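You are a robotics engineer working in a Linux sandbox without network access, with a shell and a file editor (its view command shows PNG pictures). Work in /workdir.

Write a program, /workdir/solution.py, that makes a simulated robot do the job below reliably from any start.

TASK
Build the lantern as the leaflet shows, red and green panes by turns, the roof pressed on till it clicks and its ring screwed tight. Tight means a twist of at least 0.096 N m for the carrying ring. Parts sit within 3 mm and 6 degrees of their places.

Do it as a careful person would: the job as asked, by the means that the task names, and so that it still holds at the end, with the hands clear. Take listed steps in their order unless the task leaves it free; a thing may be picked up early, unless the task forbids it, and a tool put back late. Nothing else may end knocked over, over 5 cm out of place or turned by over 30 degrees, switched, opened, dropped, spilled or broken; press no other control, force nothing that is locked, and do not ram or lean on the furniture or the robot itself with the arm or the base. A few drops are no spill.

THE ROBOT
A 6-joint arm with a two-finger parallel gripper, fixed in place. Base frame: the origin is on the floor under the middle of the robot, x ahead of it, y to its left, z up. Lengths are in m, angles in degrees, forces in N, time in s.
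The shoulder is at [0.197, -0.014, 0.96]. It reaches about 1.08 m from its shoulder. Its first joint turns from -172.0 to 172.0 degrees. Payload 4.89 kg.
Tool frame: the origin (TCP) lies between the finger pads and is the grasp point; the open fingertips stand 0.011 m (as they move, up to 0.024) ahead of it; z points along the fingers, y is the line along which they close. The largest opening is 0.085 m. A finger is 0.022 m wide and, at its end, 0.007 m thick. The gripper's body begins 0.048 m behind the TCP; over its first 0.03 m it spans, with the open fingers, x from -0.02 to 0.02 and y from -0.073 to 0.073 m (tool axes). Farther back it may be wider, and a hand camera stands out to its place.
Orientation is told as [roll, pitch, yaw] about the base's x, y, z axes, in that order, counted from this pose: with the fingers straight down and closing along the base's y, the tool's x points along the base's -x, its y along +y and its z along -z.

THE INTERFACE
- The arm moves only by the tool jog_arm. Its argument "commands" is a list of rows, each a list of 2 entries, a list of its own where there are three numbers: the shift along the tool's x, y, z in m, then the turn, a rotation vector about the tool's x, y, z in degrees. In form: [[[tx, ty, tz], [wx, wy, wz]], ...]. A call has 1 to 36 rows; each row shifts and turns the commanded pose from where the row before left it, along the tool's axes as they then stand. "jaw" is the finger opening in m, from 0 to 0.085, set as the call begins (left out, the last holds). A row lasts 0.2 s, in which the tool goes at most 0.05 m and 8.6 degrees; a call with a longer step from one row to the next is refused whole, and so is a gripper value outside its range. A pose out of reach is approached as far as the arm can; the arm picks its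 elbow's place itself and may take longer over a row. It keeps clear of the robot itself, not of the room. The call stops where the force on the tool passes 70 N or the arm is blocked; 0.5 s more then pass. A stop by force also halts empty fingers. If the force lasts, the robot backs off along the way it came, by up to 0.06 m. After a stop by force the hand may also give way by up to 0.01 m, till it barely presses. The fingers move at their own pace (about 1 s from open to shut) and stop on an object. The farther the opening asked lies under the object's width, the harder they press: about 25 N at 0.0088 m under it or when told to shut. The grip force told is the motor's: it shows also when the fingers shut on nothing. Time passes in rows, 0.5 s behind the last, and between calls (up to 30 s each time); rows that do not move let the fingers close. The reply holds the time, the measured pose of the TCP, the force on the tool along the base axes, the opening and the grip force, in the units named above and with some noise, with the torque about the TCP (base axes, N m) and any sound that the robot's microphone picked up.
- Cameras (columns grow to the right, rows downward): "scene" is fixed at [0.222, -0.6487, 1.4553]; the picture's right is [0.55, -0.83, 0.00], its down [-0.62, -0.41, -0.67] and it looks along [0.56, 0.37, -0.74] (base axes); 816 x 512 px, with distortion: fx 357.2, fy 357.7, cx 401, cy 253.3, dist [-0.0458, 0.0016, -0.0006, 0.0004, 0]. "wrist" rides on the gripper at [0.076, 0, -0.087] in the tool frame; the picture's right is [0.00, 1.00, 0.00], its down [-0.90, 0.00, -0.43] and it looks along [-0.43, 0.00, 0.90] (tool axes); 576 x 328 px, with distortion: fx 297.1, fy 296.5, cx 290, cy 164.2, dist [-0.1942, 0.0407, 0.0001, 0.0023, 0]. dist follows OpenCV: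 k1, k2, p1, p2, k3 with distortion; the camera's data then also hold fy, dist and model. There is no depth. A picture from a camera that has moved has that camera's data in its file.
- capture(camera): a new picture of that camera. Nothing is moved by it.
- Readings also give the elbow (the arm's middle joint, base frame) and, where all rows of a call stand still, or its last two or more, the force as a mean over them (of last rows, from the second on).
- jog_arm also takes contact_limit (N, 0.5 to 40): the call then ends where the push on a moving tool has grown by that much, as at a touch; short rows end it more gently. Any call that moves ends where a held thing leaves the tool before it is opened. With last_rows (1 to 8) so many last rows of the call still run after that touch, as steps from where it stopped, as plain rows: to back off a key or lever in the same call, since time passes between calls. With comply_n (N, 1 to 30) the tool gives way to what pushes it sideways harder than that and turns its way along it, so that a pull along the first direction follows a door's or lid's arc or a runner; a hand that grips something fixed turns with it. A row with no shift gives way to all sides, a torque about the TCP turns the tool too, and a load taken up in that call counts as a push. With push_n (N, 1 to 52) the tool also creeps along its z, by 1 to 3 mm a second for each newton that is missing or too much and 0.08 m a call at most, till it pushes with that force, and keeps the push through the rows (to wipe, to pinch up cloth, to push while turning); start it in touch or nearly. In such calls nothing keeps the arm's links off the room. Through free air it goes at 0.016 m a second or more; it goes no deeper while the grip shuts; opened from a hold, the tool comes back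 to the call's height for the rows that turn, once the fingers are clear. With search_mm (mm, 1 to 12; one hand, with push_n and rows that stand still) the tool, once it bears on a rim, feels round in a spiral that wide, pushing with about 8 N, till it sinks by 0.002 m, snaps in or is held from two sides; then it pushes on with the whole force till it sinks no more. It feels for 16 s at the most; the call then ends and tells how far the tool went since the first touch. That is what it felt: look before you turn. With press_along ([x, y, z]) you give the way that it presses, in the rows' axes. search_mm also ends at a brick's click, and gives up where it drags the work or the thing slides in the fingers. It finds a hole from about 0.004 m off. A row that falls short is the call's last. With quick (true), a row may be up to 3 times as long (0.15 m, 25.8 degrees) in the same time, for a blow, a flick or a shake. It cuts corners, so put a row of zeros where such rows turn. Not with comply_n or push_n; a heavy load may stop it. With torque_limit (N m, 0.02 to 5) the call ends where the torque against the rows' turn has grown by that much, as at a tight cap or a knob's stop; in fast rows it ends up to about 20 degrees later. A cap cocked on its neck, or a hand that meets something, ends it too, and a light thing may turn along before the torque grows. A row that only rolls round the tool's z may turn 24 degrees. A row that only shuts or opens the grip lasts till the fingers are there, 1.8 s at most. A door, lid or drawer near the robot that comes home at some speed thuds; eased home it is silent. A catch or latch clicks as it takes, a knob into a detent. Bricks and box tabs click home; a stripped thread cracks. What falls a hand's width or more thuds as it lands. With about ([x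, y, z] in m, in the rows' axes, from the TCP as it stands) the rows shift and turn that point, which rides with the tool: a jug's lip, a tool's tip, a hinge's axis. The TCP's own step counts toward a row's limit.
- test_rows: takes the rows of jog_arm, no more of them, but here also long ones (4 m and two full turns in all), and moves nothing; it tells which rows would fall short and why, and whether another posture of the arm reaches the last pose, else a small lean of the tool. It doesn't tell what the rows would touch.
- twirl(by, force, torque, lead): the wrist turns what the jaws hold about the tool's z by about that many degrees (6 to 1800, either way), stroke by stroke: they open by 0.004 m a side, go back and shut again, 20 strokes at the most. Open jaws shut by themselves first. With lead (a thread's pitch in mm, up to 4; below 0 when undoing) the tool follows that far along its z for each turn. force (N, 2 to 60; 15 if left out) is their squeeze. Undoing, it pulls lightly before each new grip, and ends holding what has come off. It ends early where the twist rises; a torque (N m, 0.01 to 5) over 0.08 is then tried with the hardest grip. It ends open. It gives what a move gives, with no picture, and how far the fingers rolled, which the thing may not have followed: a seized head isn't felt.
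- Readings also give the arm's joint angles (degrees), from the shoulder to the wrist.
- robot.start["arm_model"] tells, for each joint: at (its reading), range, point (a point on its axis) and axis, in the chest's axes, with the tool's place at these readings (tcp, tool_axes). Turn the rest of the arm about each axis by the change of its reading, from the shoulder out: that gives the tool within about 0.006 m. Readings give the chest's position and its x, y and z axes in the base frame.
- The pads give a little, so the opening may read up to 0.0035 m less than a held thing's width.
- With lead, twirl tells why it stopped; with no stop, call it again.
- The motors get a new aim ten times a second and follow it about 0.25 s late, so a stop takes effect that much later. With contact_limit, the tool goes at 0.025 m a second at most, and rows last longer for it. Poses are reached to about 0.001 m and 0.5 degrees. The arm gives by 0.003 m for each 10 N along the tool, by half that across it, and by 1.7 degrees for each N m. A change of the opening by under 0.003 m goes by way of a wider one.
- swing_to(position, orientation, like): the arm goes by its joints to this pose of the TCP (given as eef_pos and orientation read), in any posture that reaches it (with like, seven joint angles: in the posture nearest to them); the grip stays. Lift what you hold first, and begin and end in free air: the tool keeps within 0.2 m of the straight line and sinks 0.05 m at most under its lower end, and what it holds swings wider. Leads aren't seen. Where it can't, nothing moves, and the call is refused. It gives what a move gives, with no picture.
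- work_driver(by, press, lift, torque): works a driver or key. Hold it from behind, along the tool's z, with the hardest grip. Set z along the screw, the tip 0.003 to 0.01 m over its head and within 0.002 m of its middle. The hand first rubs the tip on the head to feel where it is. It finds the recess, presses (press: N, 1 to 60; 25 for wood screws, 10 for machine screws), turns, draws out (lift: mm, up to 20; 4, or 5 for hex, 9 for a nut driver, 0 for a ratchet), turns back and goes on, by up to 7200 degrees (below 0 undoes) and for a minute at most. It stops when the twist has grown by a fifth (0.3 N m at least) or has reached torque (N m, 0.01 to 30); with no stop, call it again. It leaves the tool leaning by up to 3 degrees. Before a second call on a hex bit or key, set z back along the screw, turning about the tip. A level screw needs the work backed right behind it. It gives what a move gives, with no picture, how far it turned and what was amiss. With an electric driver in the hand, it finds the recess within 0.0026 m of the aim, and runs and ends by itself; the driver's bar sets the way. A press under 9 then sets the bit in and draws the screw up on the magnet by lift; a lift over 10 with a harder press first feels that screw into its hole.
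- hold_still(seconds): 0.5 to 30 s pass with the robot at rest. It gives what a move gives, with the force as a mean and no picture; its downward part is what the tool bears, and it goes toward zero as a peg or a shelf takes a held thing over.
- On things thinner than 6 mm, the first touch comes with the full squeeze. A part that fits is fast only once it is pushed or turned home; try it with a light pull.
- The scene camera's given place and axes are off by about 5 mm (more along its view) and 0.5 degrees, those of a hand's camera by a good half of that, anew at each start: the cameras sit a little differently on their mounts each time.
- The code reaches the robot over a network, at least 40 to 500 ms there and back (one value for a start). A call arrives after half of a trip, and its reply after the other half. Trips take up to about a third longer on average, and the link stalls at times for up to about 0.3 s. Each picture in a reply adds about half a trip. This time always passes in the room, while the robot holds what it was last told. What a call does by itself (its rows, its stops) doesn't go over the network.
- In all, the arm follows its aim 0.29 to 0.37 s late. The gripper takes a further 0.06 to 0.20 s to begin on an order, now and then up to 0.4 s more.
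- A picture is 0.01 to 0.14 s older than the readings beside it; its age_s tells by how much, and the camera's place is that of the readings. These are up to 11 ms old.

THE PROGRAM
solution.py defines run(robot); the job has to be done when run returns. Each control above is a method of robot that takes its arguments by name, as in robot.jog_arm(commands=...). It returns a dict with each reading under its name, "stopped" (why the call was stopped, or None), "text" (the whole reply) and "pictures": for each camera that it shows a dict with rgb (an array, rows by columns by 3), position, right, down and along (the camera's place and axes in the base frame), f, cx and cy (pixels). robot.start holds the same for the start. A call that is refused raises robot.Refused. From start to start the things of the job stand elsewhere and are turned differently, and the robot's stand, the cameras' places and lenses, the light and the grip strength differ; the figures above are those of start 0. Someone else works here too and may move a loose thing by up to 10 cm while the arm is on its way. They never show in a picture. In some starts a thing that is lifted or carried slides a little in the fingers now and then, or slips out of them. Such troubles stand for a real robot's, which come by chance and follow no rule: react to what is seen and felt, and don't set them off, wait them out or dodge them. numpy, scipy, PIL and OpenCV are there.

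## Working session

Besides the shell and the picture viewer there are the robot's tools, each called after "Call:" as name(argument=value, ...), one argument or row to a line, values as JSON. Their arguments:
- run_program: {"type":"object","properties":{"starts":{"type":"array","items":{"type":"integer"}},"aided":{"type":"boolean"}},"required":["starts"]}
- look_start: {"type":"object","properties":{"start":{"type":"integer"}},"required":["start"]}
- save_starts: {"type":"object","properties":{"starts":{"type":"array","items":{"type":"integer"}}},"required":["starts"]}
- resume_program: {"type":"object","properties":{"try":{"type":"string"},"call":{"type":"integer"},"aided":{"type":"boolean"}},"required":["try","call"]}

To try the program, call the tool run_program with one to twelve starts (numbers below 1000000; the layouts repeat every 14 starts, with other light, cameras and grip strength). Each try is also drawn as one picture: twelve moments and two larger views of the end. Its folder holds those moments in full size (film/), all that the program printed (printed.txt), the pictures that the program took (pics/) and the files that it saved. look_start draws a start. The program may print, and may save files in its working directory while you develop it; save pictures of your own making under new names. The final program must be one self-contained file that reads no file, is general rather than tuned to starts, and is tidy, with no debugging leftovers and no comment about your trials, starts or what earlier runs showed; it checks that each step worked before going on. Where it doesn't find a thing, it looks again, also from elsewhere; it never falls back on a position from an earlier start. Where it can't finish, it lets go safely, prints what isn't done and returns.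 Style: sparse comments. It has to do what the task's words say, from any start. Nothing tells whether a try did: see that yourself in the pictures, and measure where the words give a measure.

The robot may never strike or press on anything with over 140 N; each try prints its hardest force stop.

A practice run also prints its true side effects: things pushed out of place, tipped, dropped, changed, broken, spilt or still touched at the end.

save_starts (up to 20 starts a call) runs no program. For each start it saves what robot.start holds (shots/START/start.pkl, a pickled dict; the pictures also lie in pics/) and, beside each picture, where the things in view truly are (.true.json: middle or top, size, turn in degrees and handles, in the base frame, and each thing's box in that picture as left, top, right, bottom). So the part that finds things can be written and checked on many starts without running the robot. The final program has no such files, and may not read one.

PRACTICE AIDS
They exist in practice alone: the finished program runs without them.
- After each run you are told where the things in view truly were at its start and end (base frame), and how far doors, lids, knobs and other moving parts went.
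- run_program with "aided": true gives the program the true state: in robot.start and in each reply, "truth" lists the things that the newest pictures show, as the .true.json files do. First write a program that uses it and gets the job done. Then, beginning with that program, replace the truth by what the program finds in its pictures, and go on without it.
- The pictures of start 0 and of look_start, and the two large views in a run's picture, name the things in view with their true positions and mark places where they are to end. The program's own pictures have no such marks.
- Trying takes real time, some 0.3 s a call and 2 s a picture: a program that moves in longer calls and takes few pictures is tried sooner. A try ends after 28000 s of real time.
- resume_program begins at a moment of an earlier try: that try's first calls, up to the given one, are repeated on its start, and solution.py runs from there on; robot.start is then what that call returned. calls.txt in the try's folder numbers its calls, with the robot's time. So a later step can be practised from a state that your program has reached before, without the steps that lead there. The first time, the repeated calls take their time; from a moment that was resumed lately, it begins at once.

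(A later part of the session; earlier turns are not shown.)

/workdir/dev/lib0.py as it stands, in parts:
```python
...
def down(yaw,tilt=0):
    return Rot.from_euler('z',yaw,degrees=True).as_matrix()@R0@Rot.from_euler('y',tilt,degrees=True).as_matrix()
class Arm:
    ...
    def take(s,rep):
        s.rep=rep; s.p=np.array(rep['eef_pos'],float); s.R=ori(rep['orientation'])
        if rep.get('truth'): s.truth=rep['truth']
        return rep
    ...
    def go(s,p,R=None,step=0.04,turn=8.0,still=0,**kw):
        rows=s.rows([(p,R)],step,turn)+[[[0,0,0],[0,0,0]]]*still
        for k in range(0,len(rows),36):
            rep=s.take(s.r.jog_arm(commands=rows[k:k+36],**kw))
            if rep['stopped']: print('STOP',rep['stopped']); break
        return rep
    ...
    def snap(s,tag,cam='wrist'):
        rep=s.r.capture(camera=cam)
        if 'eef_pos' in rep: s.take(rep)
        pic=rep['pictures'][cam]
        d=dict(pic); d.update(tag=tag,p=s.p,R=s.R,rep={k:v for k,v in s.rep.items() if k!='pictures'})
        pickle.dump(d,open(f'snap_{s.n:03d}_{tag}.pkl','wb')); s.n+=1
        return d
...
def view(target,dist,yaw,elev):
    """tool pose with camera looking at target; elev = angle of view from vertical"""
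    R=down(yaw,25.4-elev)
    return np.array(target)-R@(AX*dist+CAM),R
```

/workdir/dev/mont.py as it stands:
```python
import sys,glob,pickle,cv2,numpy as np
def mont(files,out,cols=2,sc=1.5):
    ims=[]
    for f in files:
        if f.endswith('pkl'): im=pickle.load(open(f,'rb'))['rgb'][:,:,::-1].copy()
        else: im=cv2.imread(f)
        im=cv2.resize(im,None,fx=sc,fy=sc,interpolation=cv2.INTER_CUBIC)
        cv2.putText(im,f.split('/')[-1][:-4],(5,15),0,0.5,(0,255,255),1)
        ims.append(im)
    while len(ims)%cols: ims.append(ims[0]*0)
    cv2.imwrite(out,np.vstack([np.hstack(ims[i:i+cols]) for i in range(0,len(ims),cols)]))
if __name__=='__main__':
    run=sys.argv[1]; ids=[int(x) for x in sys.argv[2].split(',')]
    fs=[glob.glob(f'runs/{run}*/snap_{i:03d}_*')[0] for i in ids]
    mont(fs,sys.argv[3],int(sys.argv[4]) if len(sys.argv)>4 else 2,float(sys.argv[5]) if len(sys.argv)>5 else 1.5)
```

View /workdir/v/a.png

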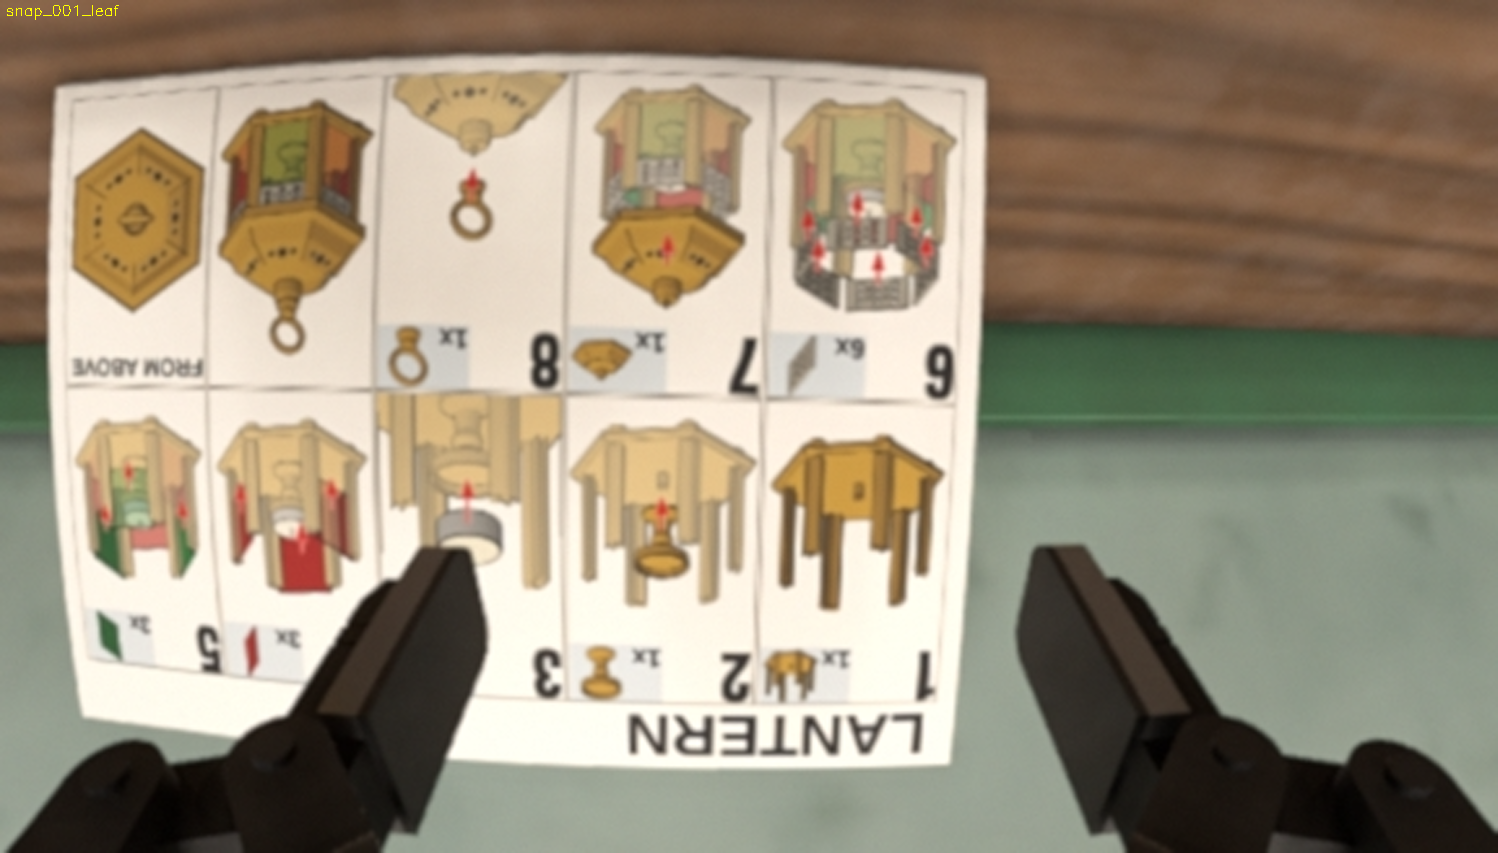

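View /workdir/v/b.png

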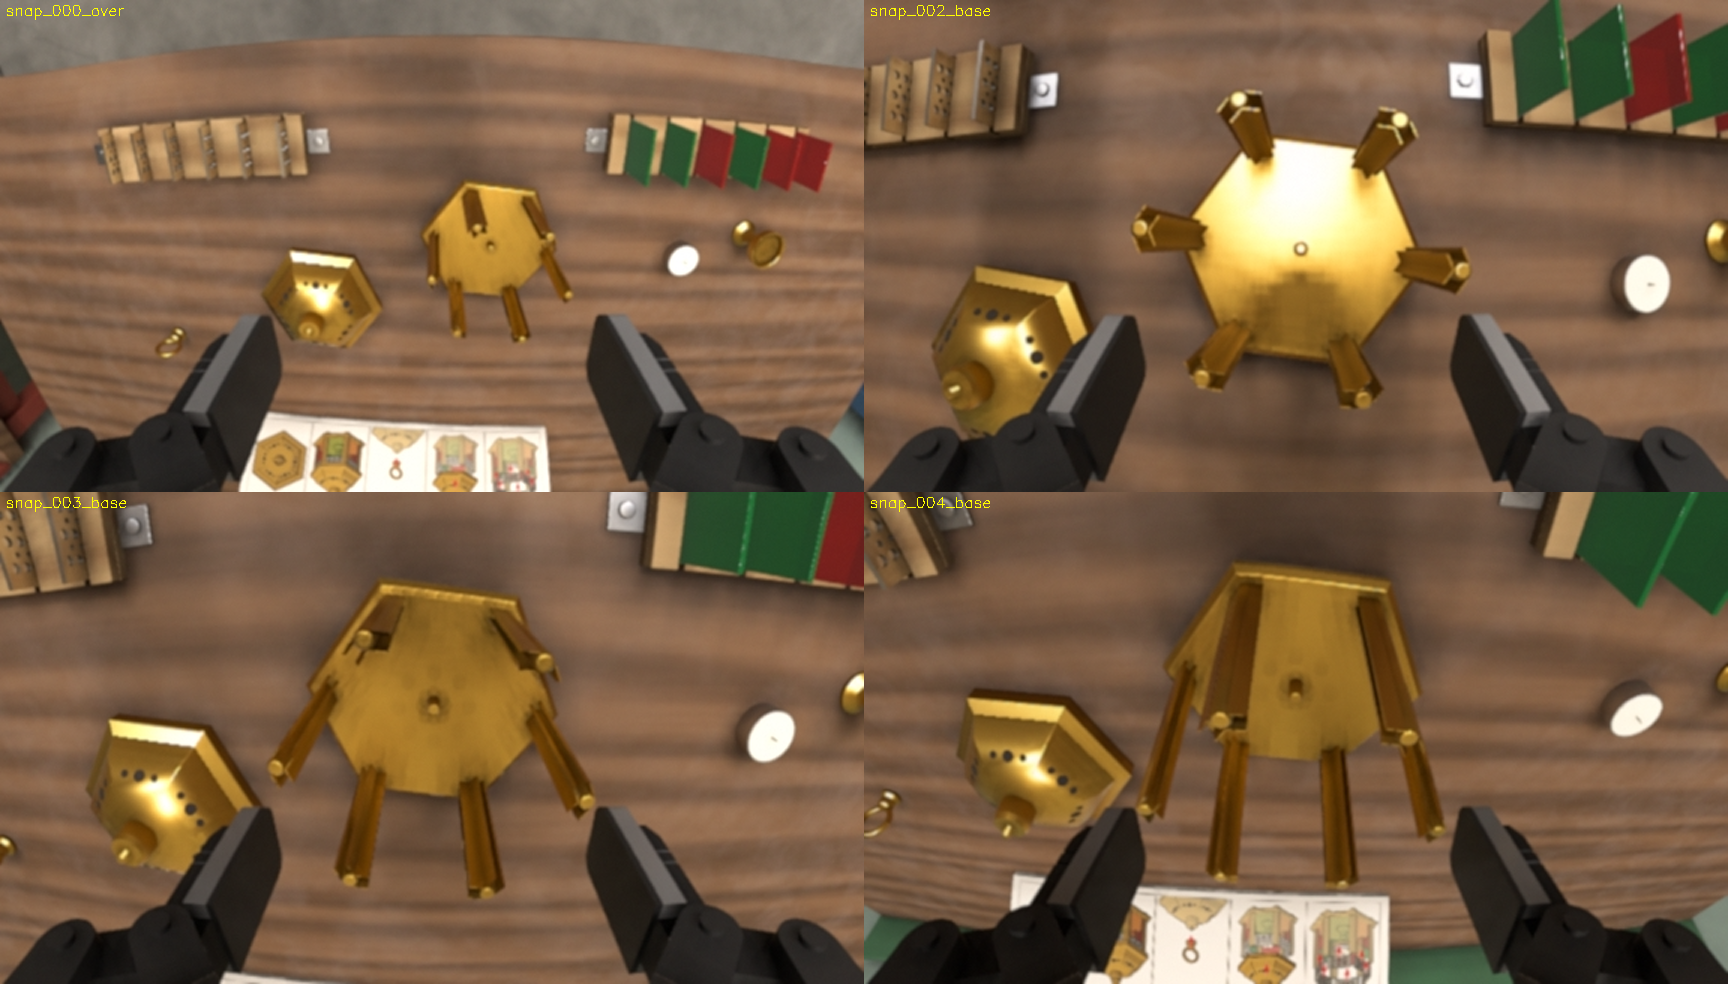

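View /workdir/v/c.png

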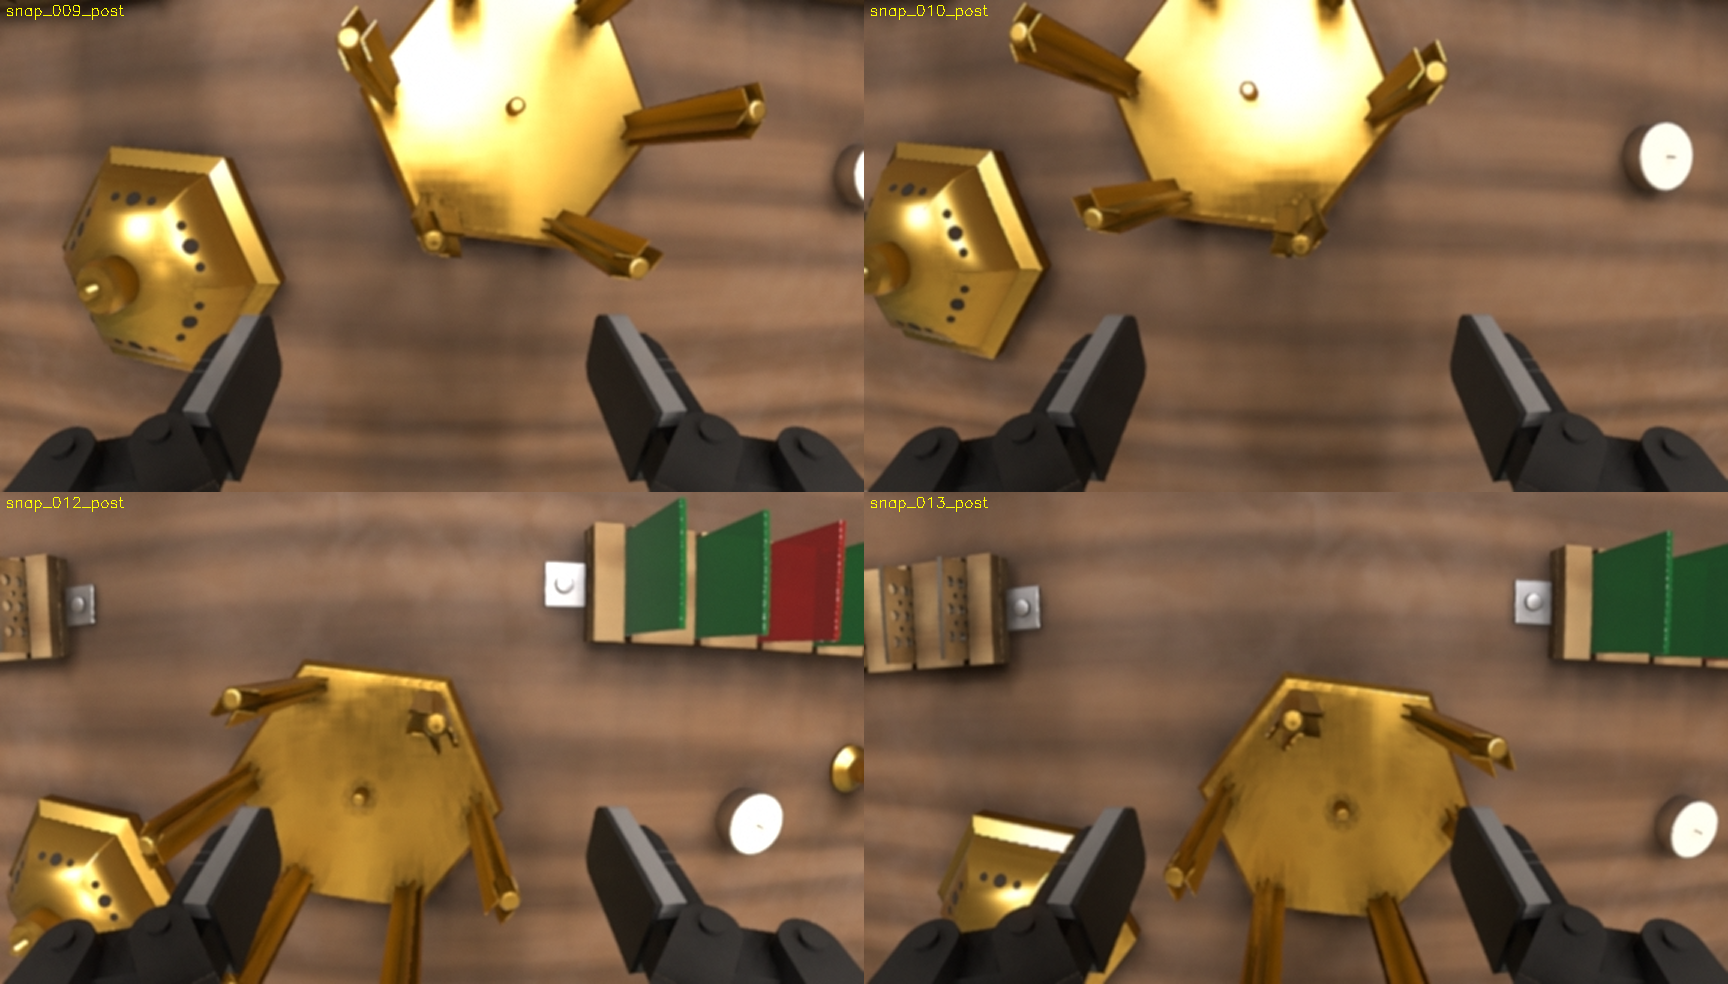

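```bash
cd /workdir; python3 dev/mont.py 002 15,17,18,19 v/a.png; python3 dev/mont.py 002 20,21,22,23 v/b.png;  python3 dev/mont.py 002 24,25,27,29 v/c.png
```

```text
(no output)
```

View /workdir/v/a.png

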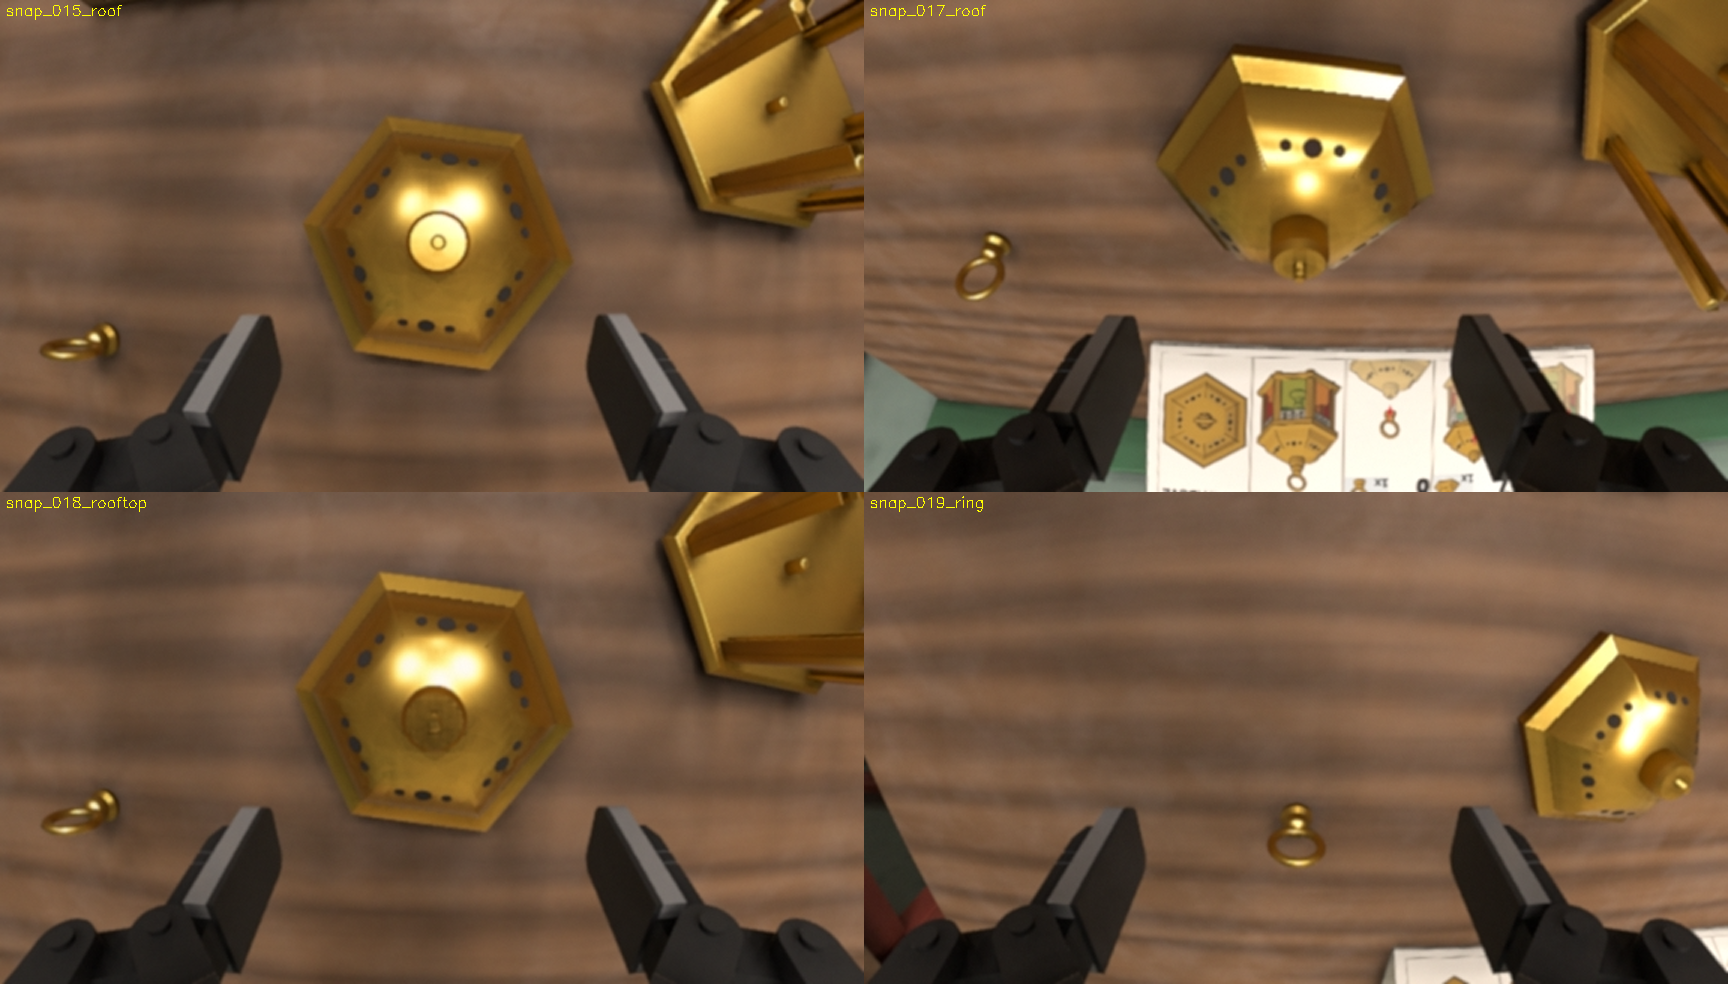

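View /workdir/v/b.png

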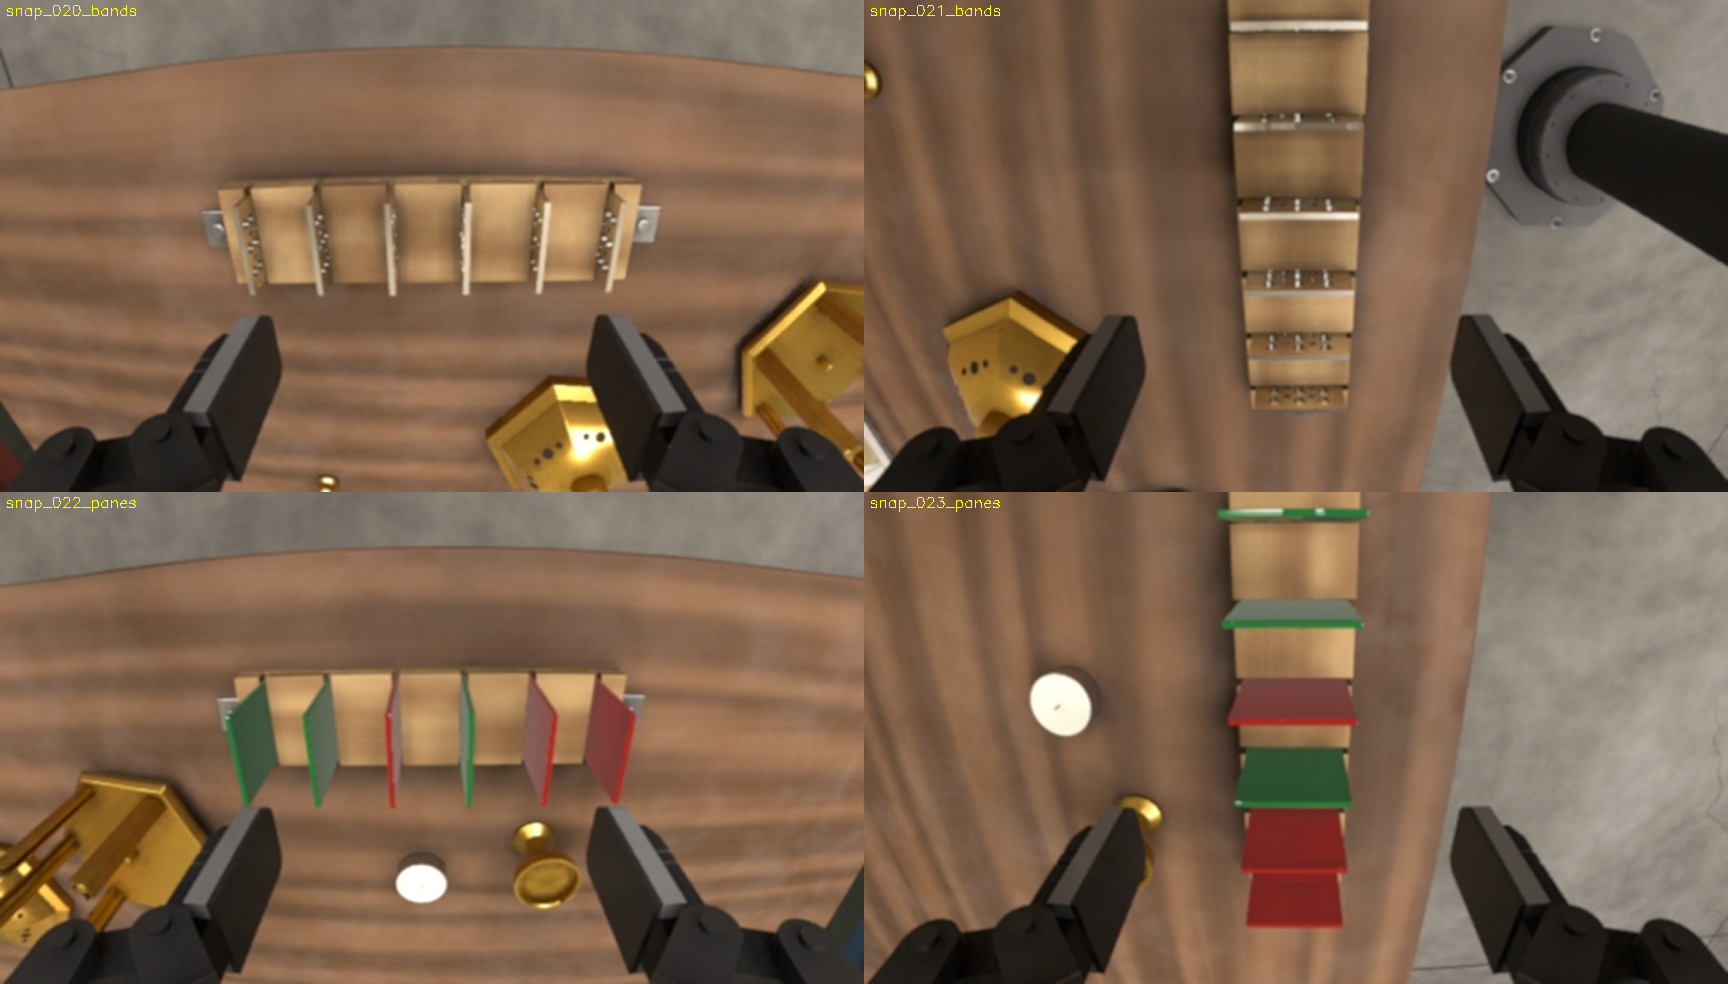

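View /workdir/v/c.png

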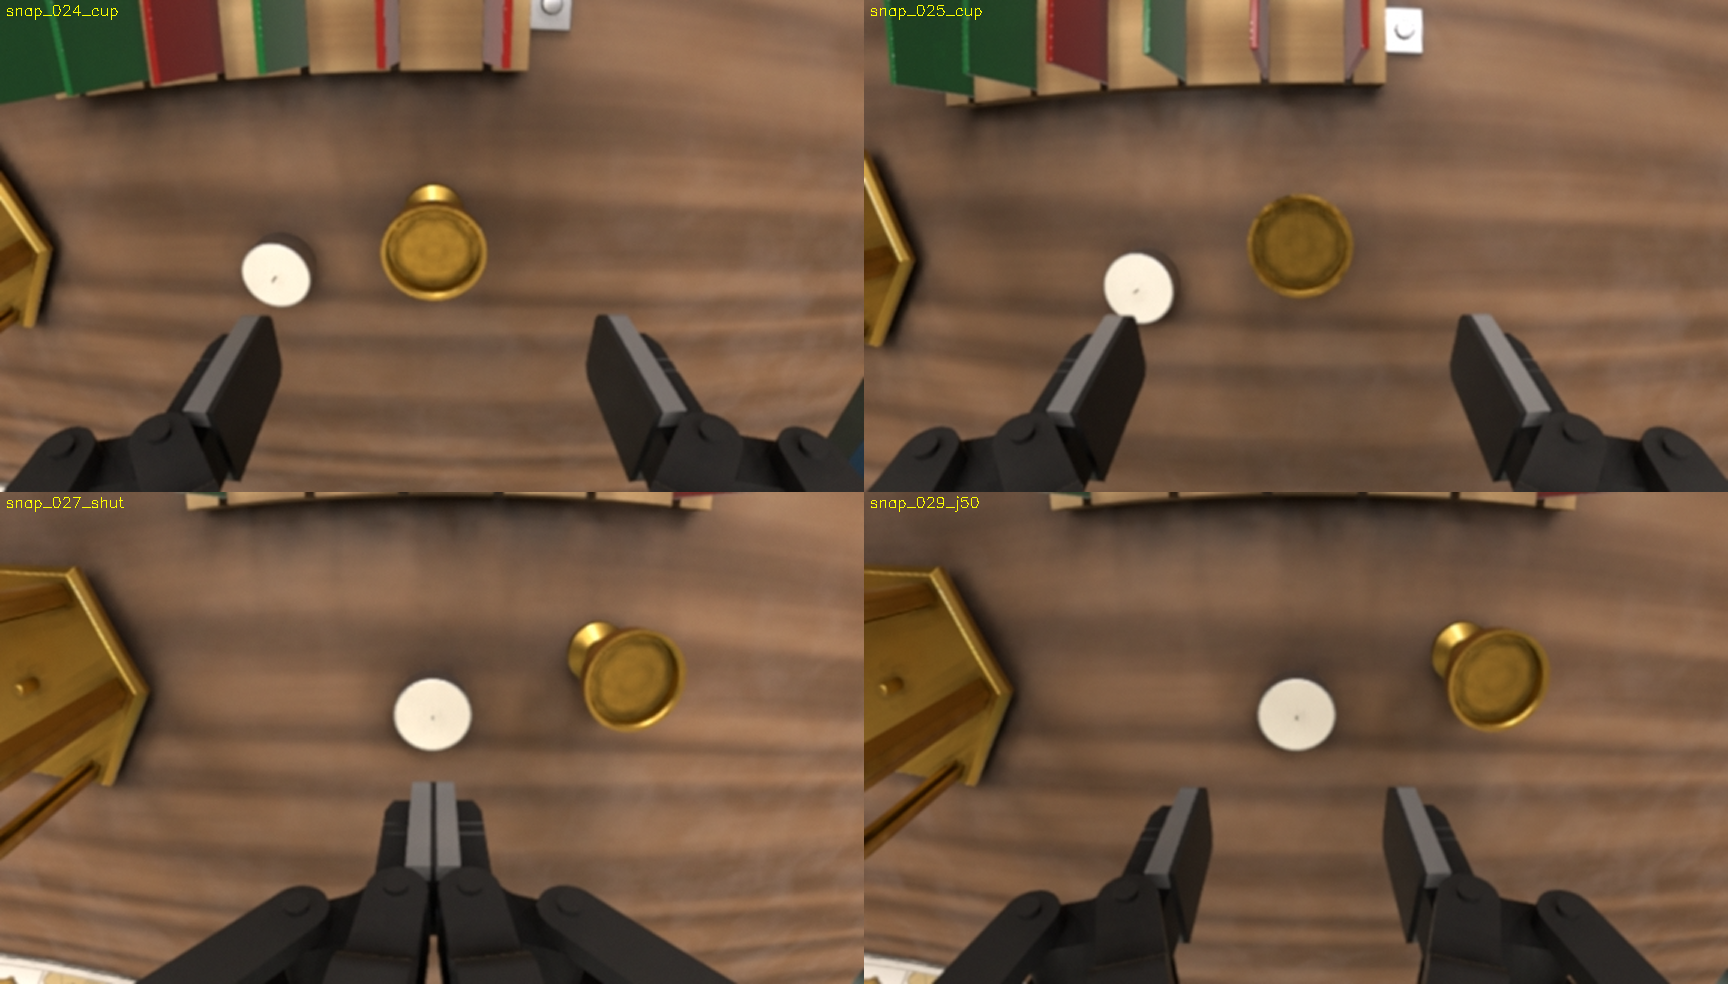

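```bash
cd /workdir; cat > dev/kin0.py <<'EOF'
import pickle,numpy as np,json
from scipy.spatial.transform import Rotation as Rot
def fk(m,q):
    R=np.eye(3); t=np.zeros(3); pts=[]
    for i in range(7):
        ax=np.array(m['axis'][i]); p=np.array(m['point'][i])
        pts.append((R@p+t,R@ax))
        if np.linalg.norm(ax)<.5: continue
        Q=Rot.from_rotvec(ax/np.linalg.norm(ax)*np.radians(q[i]-m['at'][i])).as_matrix()
        t=R@(p-Q@p)+t; R=R@Q
    return R@np.array(m['tcp'])+t,R@np.array(m['tool_axes']).T,pts
if __name__=='__main__':
  np.set_printoptions(precision=4,suppress=True,linewidth=200)
  for s in range(14):
    d=pickle.load(open(f'shots/{s}/start.pkl','rb')); m=d['arm_model']
    p,R,pts=fk(m,[0,90,0,0,90,90,0])
    if s<2:
        print(m['range']); print(p,R)
        for a in pts: print(a)
    t=json.load(open(f'shots/{s}/pics/000_scene.true.json'))['things']
    r=lambda n:max(np.hypot(o['centre'][0]-.06,o['centre'][1]) for o in t if n in o['name']).round(3)
    print(s,p,m['point'][0],{n:float(r(n)) for n in ('lantern base','pane','band','cup','tea','roof')})
EOF
python3 dev/kin0.py
```

```text
[[-170.0, 170.0], [-95.0, 112.0], [0.0, 0.0], [2.0, 164.0], [-66.0, 273.0], [-170.0, 170.0], [-175.0, 175.0]]
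[ 0.977  0.134 -0.242] [[-1.     -0.0001 -0.0001]
 [-0.0001  1.     -0.    ]
 [ 0.0001 -0.     -1.    ]]
(array([0.06, 0.  , 0.  ]), array([0., 0., 1.]))
(array([0.06 , 0.138, 0.   ]), array([-0.0001,  1.    ,  0.    ]))
(array([0.06 , 0.138, 0.   ]), array([0., 0., 0.]))
(array([ 0.4849,  0.0071, -0.    ]), array([-0.0001,  1.    , -0.    ]))
(array([ 0.8769,  0.0071, -0.    ]), array([ 0.0001, -1.    , -0.    ]))
(array([ 0.877 ,  0.1341, -0.    ]), array([-1.    , -0.0001, -0.    ]))
(array([ 0.9769,  0.1341, -0.0999]), array([-0.0001, -0.    , -1.    ]))
0 [ 0.977  0.134 -0.242] [0.06, 0.0, 0.0] {'lantern base': 0.712, 'pane': 0.782, 'band': 0.616, 'cup': 0.847, 'tea': 0.825, 'roof': 0.764}
[[-170.0, 170.0], [-95.0, 112.0], [0.0, 0.0], [2.0, 164.0], [-66.0, 273.0], [-170.0, 170.0], [-175.0, 175.0]]
[ 0.977   0.134  -0.2423] [[-1.     -0.     -0.0001]
 [-0.      1.      0.0001]
 [ 0.0001  0.0001 -1.    ]]
(array([0.06, 0.  , 0.  ]), array([0., 0., 1.]))
(array([0.06 , 0.138, 0.   ]), array([0., 1., 0.]))
(array([0.06 , 0.138, 0.   ]), array([0., 0., 0.]))
(array([ 0.485 ,  0.007 , -0.0001]), array([0., 1., 0.]))
(array([ 0.877 ,  0.007 , -0.0002]), array([-0., -1., -0.]))
(array([ 0.877 ,  0.1339, -0.0002]), array([-1.    ,  0.    ,  0.0001]))
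(array([ 0.977 ,  0.134 , -0.1002]), array([-0.0001,  0.0001, -1.    ]))
1 [ 0.977   0.134  -0.2423] [0.06, 0.0, 0.0] {'lantern base': 0.824, 'pane': 0.924, 'band': 0.642, 'cup': 0.949, 'tea': 1.008, 'roof': 0.803}
2 [ 0.977  0.134 -0.242] [0.06, 0.0, 0.0] {'lantern base': 0.98, 'pane': 0.924, 'band': 0.687, 'cup': 0.929, 'tea': 0.864, 'roof': 0.877}
3 [ 0.977  0.134 -0.242] [0.06, 0.0, 0.0] {'lantern base': 0.867, 'pane': 0.958, 'band': 0.691, 'cup': 1.066, 'tea': 0.933, 'roof': 0.878}
4 [ 0.977   0.1338 -0.242 ] [0.06, 0.0, 0.0] {'lantern base': 0.845, 'pane': 0.817, 'band': 0.6, 'cup': 0.852, 'tea': 0.509, 'roof': 0.825}
5 [ 0.977   0.1339 -0.2421] [0.06, 0.0, 0.0] {'lantern base': 0.878, 'pane': 0.961, 'band': 0.655, 'cup': 0.762, 'tea': 0.919, 'roof': 0.827}
6 [ 0.977  0.134 -0.242] [0.06, 0.0, 0.0] {'lantern base': 0.763, 'pane': 0.888, 'band': 0.637, 'cup': 0.965, 'tea': 0.925, 'roof': 0.79}
7 [ 0.977   0.134  -0.2421] [0.06, 0.0, 0.0] {'lantern base': 0.75, 'pane': 0.924, 'band': 0.642, 'cup': 0.893, 'tea': 0.997, 'roof': 0.851}
8 [ 0.977   0.134  -0.2421] [0.06, 0.0, 0.0] {'lantern base': 0.773, 'pane': 0.853, 'band': 0.649, 'cup': 0.887, 'tea': 0.663, 'roof': 0.778}
9 [ 0.977   0.134  -0.2421] [0.06, 0.0, 0.0] {'lantern base': 0.722, 'pane': 0.961, 'band': 0.655, 'cup': 0.938, 'tea': 0.886, 'roof': 0.814}
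10 [ 0.977   0.134  -0.2421] [0.06, 0.0, 0.0] {'lantern base': 0.607, 'pane': 0.782, 'band': 0.616, 'cup': 0.843, 'tea': 0.742, 'roof': 0.76}
11 [ 0.9771  0.134  -0.2421] [0.06, 0.0, 0.0] {'lantern base': 0.775, 'pane': 0.859, 'band': 0.545, 'cup': 0.716, 'tea': 0.979, 'roof': 0.829}
12 [ 0.977   0.1339 -0.242 ] [0.06, 0.0, 0.0] {'lantern base': 0.705, 'pane': 0.961, 'band': 0.655, 'cup': 0.909, 'tea': 0.904, 'roof': 0.78}
13 [ 0.9769  0.1341 -0.2419] [0.06, 0.0, 0.0] {'lantern base': 0.766, 'pane': 0.853, 'band': 0.589, 'cup': 0.865, 'tea': 0.955, 'roof': 0.782}
```

```bash
cd /workdir; cat > dev/t1.py <<'EOF'
import glob,pickle,numpy as np
from scipy.spatial.transform import Rotation as Rot
np.set_printoptions(precision=5,suppress=True,linewidth=200)
A=[];B=[]
for f in sorted(glob.glob('runs/002*/snap*')):
    d=pickle.load(open(f,'rb'))
    C=np.array([d['right'],d['down'],d['along']]).T
    A.append(d['R'].T@(d['position']-d['p'])); B.append(Rot.from_matrix(d['R'].T@C))
    #print(f[-14:],A[-1],d['age_s'])
A=np.array(A); print(A.mean(0),A.std(0))
B=Rot.concatenate(B); m=B.mean(); print(m.as_matrix(), np.degrees((m.inv()*B).as_rotvec().std(0)))
for s in range(14):
    d=pickle.load(open(f'shots/{s}/start.pkl','rb')); w=d['pictures']['wrist']
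    R=Rot.from_euler('xyz',d['orientation'],degrees=True).as_matrix()@np.diag([-1,1,-1])
    print(s,R.T@(w['position']-d['eef_pos']),R.T@w['along'],w['f'],w['fy'],w['cx'],w['cy'],w['dist'])
EOF
python3 dev/t1.py
python3 -c "
import pickle,cv2,numpy as np
ims=[pickle.load(open(f'shots/{s}/start.pkl','rb'))['pictures']['wrist']['rgb'][:,:,::-1] for s in range(12)]
cv2.imwrite('v/a.png',np.vstack([np.hstack(ims[i:i+3]) for i in range(0,12,3)]))"
```

```text
[ 0.07606 -0.00005 -0.08683] [0.00019 0.00018 0.00024]
[[ 0.00212 -0.90333 -0.42895]
 [ 1.       0.00188  0.00098]
 [-0.00008 -0.42895  0.90333]] [0.06614 0.0461  0.0545 ]
0 [ 0.0761   0.00025 -0.087  ] [-0.429    0.00188  0.9033 ] 297.1 296.5 290.0 164.2 [-0.1942  0.0407  0.0001  0.0023  0.    ]
1 [ 0.0768 -0.0003 -0.087 ] [-0.4293  0.0005  0.9032] 297.1 296.5 290.0 164.2 [-0.1942  0.0407  0.0001  0.0023  0.    ]
2 [ 0.0763  0.0004 -0.0867] [-0.4307 -0.001   0.9025] 297.1 296.5 290.0 164.2 [-0.1942  0.0407  0.0001  0.0023  0.    ]
3 [ 0.0767  0.     -0.0871] [-0.432   0.0002  0.9019] 297.1 296.5 290.0 164.2 [-0.1942  0.0407  0.0001  0.0023  0.    ]
4 [ 0.0766  0.     -0.087 ] [-0.4306 -0.0003  0.9026] 297.1 296.5 290.0 164.2 [-0.1942  0.0407  0.0001  0.0023  0.    ]
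5 [ 0.0758  0.0001 -0.0867] [-0.4304 -0.0005  0.9026] 297.1 296.5 290.0 164.2 [-0.1942  0.0407  0.0001  0.0023  0.    ]
6 [ 0.076  -0.0002 -0.0869] [-0.4294 -0.0001  0.9031] 297.1 296.5 290.0 164.2 [-0.1942  0.0407  0.0001  0.0023  0.    ]
7 [ 0.0771  0.     -0.0867] [-0.43   -0.0005  0.9029] 297.1 296.5 290.0 164.2 [-0.1942  0.0407  0.0001  0.0023  0.    ]
8 [ 0.07635 -0.0002  -0.08693] [-0.42872 -0.0004   0.90345] 297.1 296.5 290.0 164.2 [-0.1942  0.0407  0.0001  0.0023  0.    ]
9 [ 0.0759  0.0001 -0.0869] [-0.4309 -0.0013  0.9024] 297.1 296.5 290.0 164.2 [-0.1942  0.0407  0.0001  0.0023  0.    ]
10 [ 0.0758  0.0003 -0.0866] [-0.429  -0.0001  0.9033] 297.1 296.5 290.0 164.2 [-0.1942  0.0407  0.0001  0.0023  0.    ]
11 [ 0.0759 -0.0003 -0.0869] [-0.4284 -0.0007  0.9037] 297.1 296.5 290.0 164.2 [-0.1942  0.0407  0.0001  0.0023  0.    ]
12 [ 0.0764  0.     -0.087 ] [-0.4308  0.      0.9024] 297.1 296.5 290.0 164.2 [-0.1942  0.0407  0.0001  0.0023  0.    ]
13 [ 0.0755  -0.00007 -0.0868 ] [-0.4305  -0.00105  0.9026 ] 297.1 296.5 290.0 164.2 [-0.1942  0.0407  0.0001  0.0023  0.    ]
```

View /workdir/v/a.png

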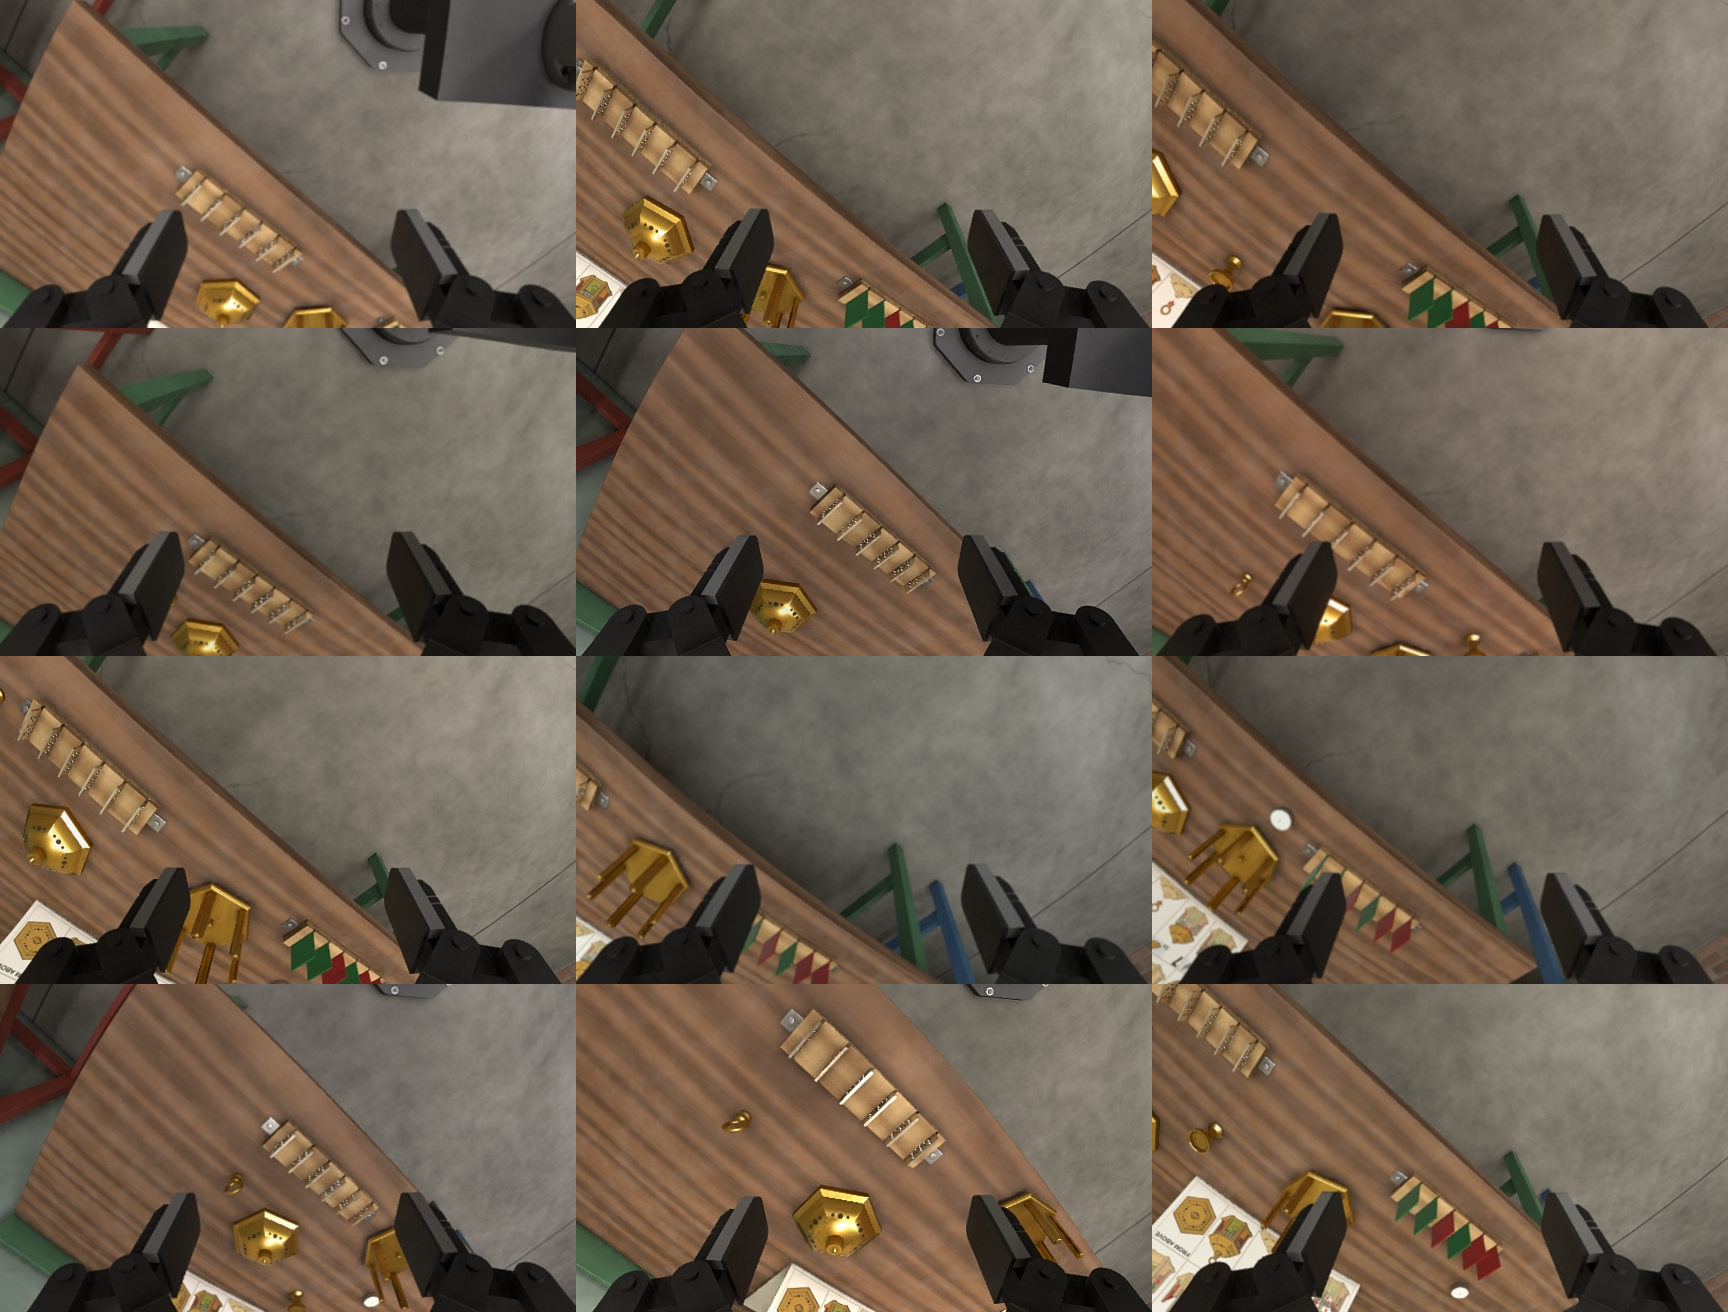

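```bash
cd /workdir; cat > dev/e2.py <<'EOF'
def run(robot):
    a=Arm(robot)
    Z=[[0,0,0],[0,0,0]]
    def err(p,R,tag=''):
        print(tag,'t',a.rep['time'],((a.p-p)*1000).round(1),np.degrees(Rot.from_matrix(a.R@R.T).as_rotvec()).round(2))
    for p,R in (([0.55,-0.3,1.0],down(-45)),([0.75,-0.2,0.95],down(10))):
        p=np.array(p)
        a.go(p,R); err(p,R,'move')
        for i in range(3): a.take(robot.jog_arm(commands=[Z])); err(p,R,'zero')
        a.take(robot.hold_still(seconds=2)); err(p,R,'hold')
        for i in range(4): a.go(p,R); err(p,R,'corr')
        for i in range(4):
            a.take(robot.jog_arm(commands=[[[0.0005,0,0],[0,0,0]]])); err(p,R,'x+.5')
        for i in range(3):
            a.take(robot.jog_arm(commands=[[[0,0,0.01],[0,0,0]]]*2+[Z])); err(p,R,'z+20')
        for i in range(3):
            a.take(robot.jog_arm(commands=[[[0,0,-0.002],[0,0,0]]]*10,contact_limit=5)); err(p,R,'z-20')
    print(robot.test_rows(commands=[[[-0.3,0,0],[0,0,0]]]))
    print(robot.test_rows(commands=[[[-0.03,0,0],[0,0,0]]]))
    def v(t,d,yaw,el,tag,zmin=0.8):
        p,R=view(t,d,yaw,el); 
        if p[2]<zmin: print('low',tag,p); p[2]=zmin
        a.go(p,R,still=2); err(p,R,tag); a.snap(tag)
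    def up():
        a.go([a.p[0],a.p[1],0.96],a.R)
    cup=np.array([0.898,-0.125,0.765]); tea=np.array([0.859,-0.205,0.748]); base=np.array([0.681,-0.349,0.795]); roof=np.array([0.6,-0.54,0.777])
    ring=np.array([0.478,-0.708,0.762])
    a.go([0.6,-0.3,1.0],down(-45));
    v(base,0.24,-45,80,'baseside'); up()
    v(base,0.24,-45,60,'baseside'); up()
    v([0.681,-0.349,0.83],0.16,-45,25.4,'basetop',0.87)
    v([0.681,-0.349,0.83],0.16,-135,25.4,'basetop',0.87)
    v([0.681,-0.349,0.83],0.16,45,25.4,'basetop',0.87); up()
    v(roof,0.2,-45,70,'roofside',0.83); up()
    v(ring,0.17,-45,70,'ringside'); up()
    v(ring,0.17,-90,65,'ringside'); up()
    v(ring,0.16,-45,25.4,'ring'); up()
    v(ring,0.16,-135,25.4,'ring'); up()
    v([0.39,-0.49,0.76],0.2,-45,75,'bandside'); up()
    v([0.39,-0.49,0.76],0.17,-45,25.4,'band'); up()
    v([0.77,-0.105,0.78],0.2,-45,75,'paneside'); up()
    v(cup,0.2,-100,65,'cupside',0.83); up()
    v(tea,0.17,-90,50,'teaside',0.83); up()
EOF
cat dev/lib0.py dev/e2.py > solution.py
cat > dev/t2.py <<'EOF'
import glob,pickle,numpy as np,cv2
def ray(d,uv):
    K=np.array([[d['f'],0,d['cx']],[0,d['fy'],d['cy']],[0,0,1]])
    x=cv2.undistortPoints(np.array([[uv]],float),K,d['dist'])[0,0]
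    return d['right']*x[0]+d['down']*x[1]+d['along']
d=pickle.load(open(glob.glob('runs/002*/snap_019*')[0],'rb'))
r=ray(d,[(1296-864)/1.5,(815-492)/1.5]); print(d['position']+r*(0.742-d['position'][2])/r[2])
EOF
python3 dev/t2.py
```

```text
[ 0.49339359 -0.7272552   0.742     ]
```

```bash
cd /workdir; sed -i 's/ring=np.array(\[0.478,-0.708,0.762\])/ring=np.array([0.493,-0.727,0.762])/' dev/e2.py; cat dev/lib0.py dev/e2.py > solution.py
```

```text
(no output)
```

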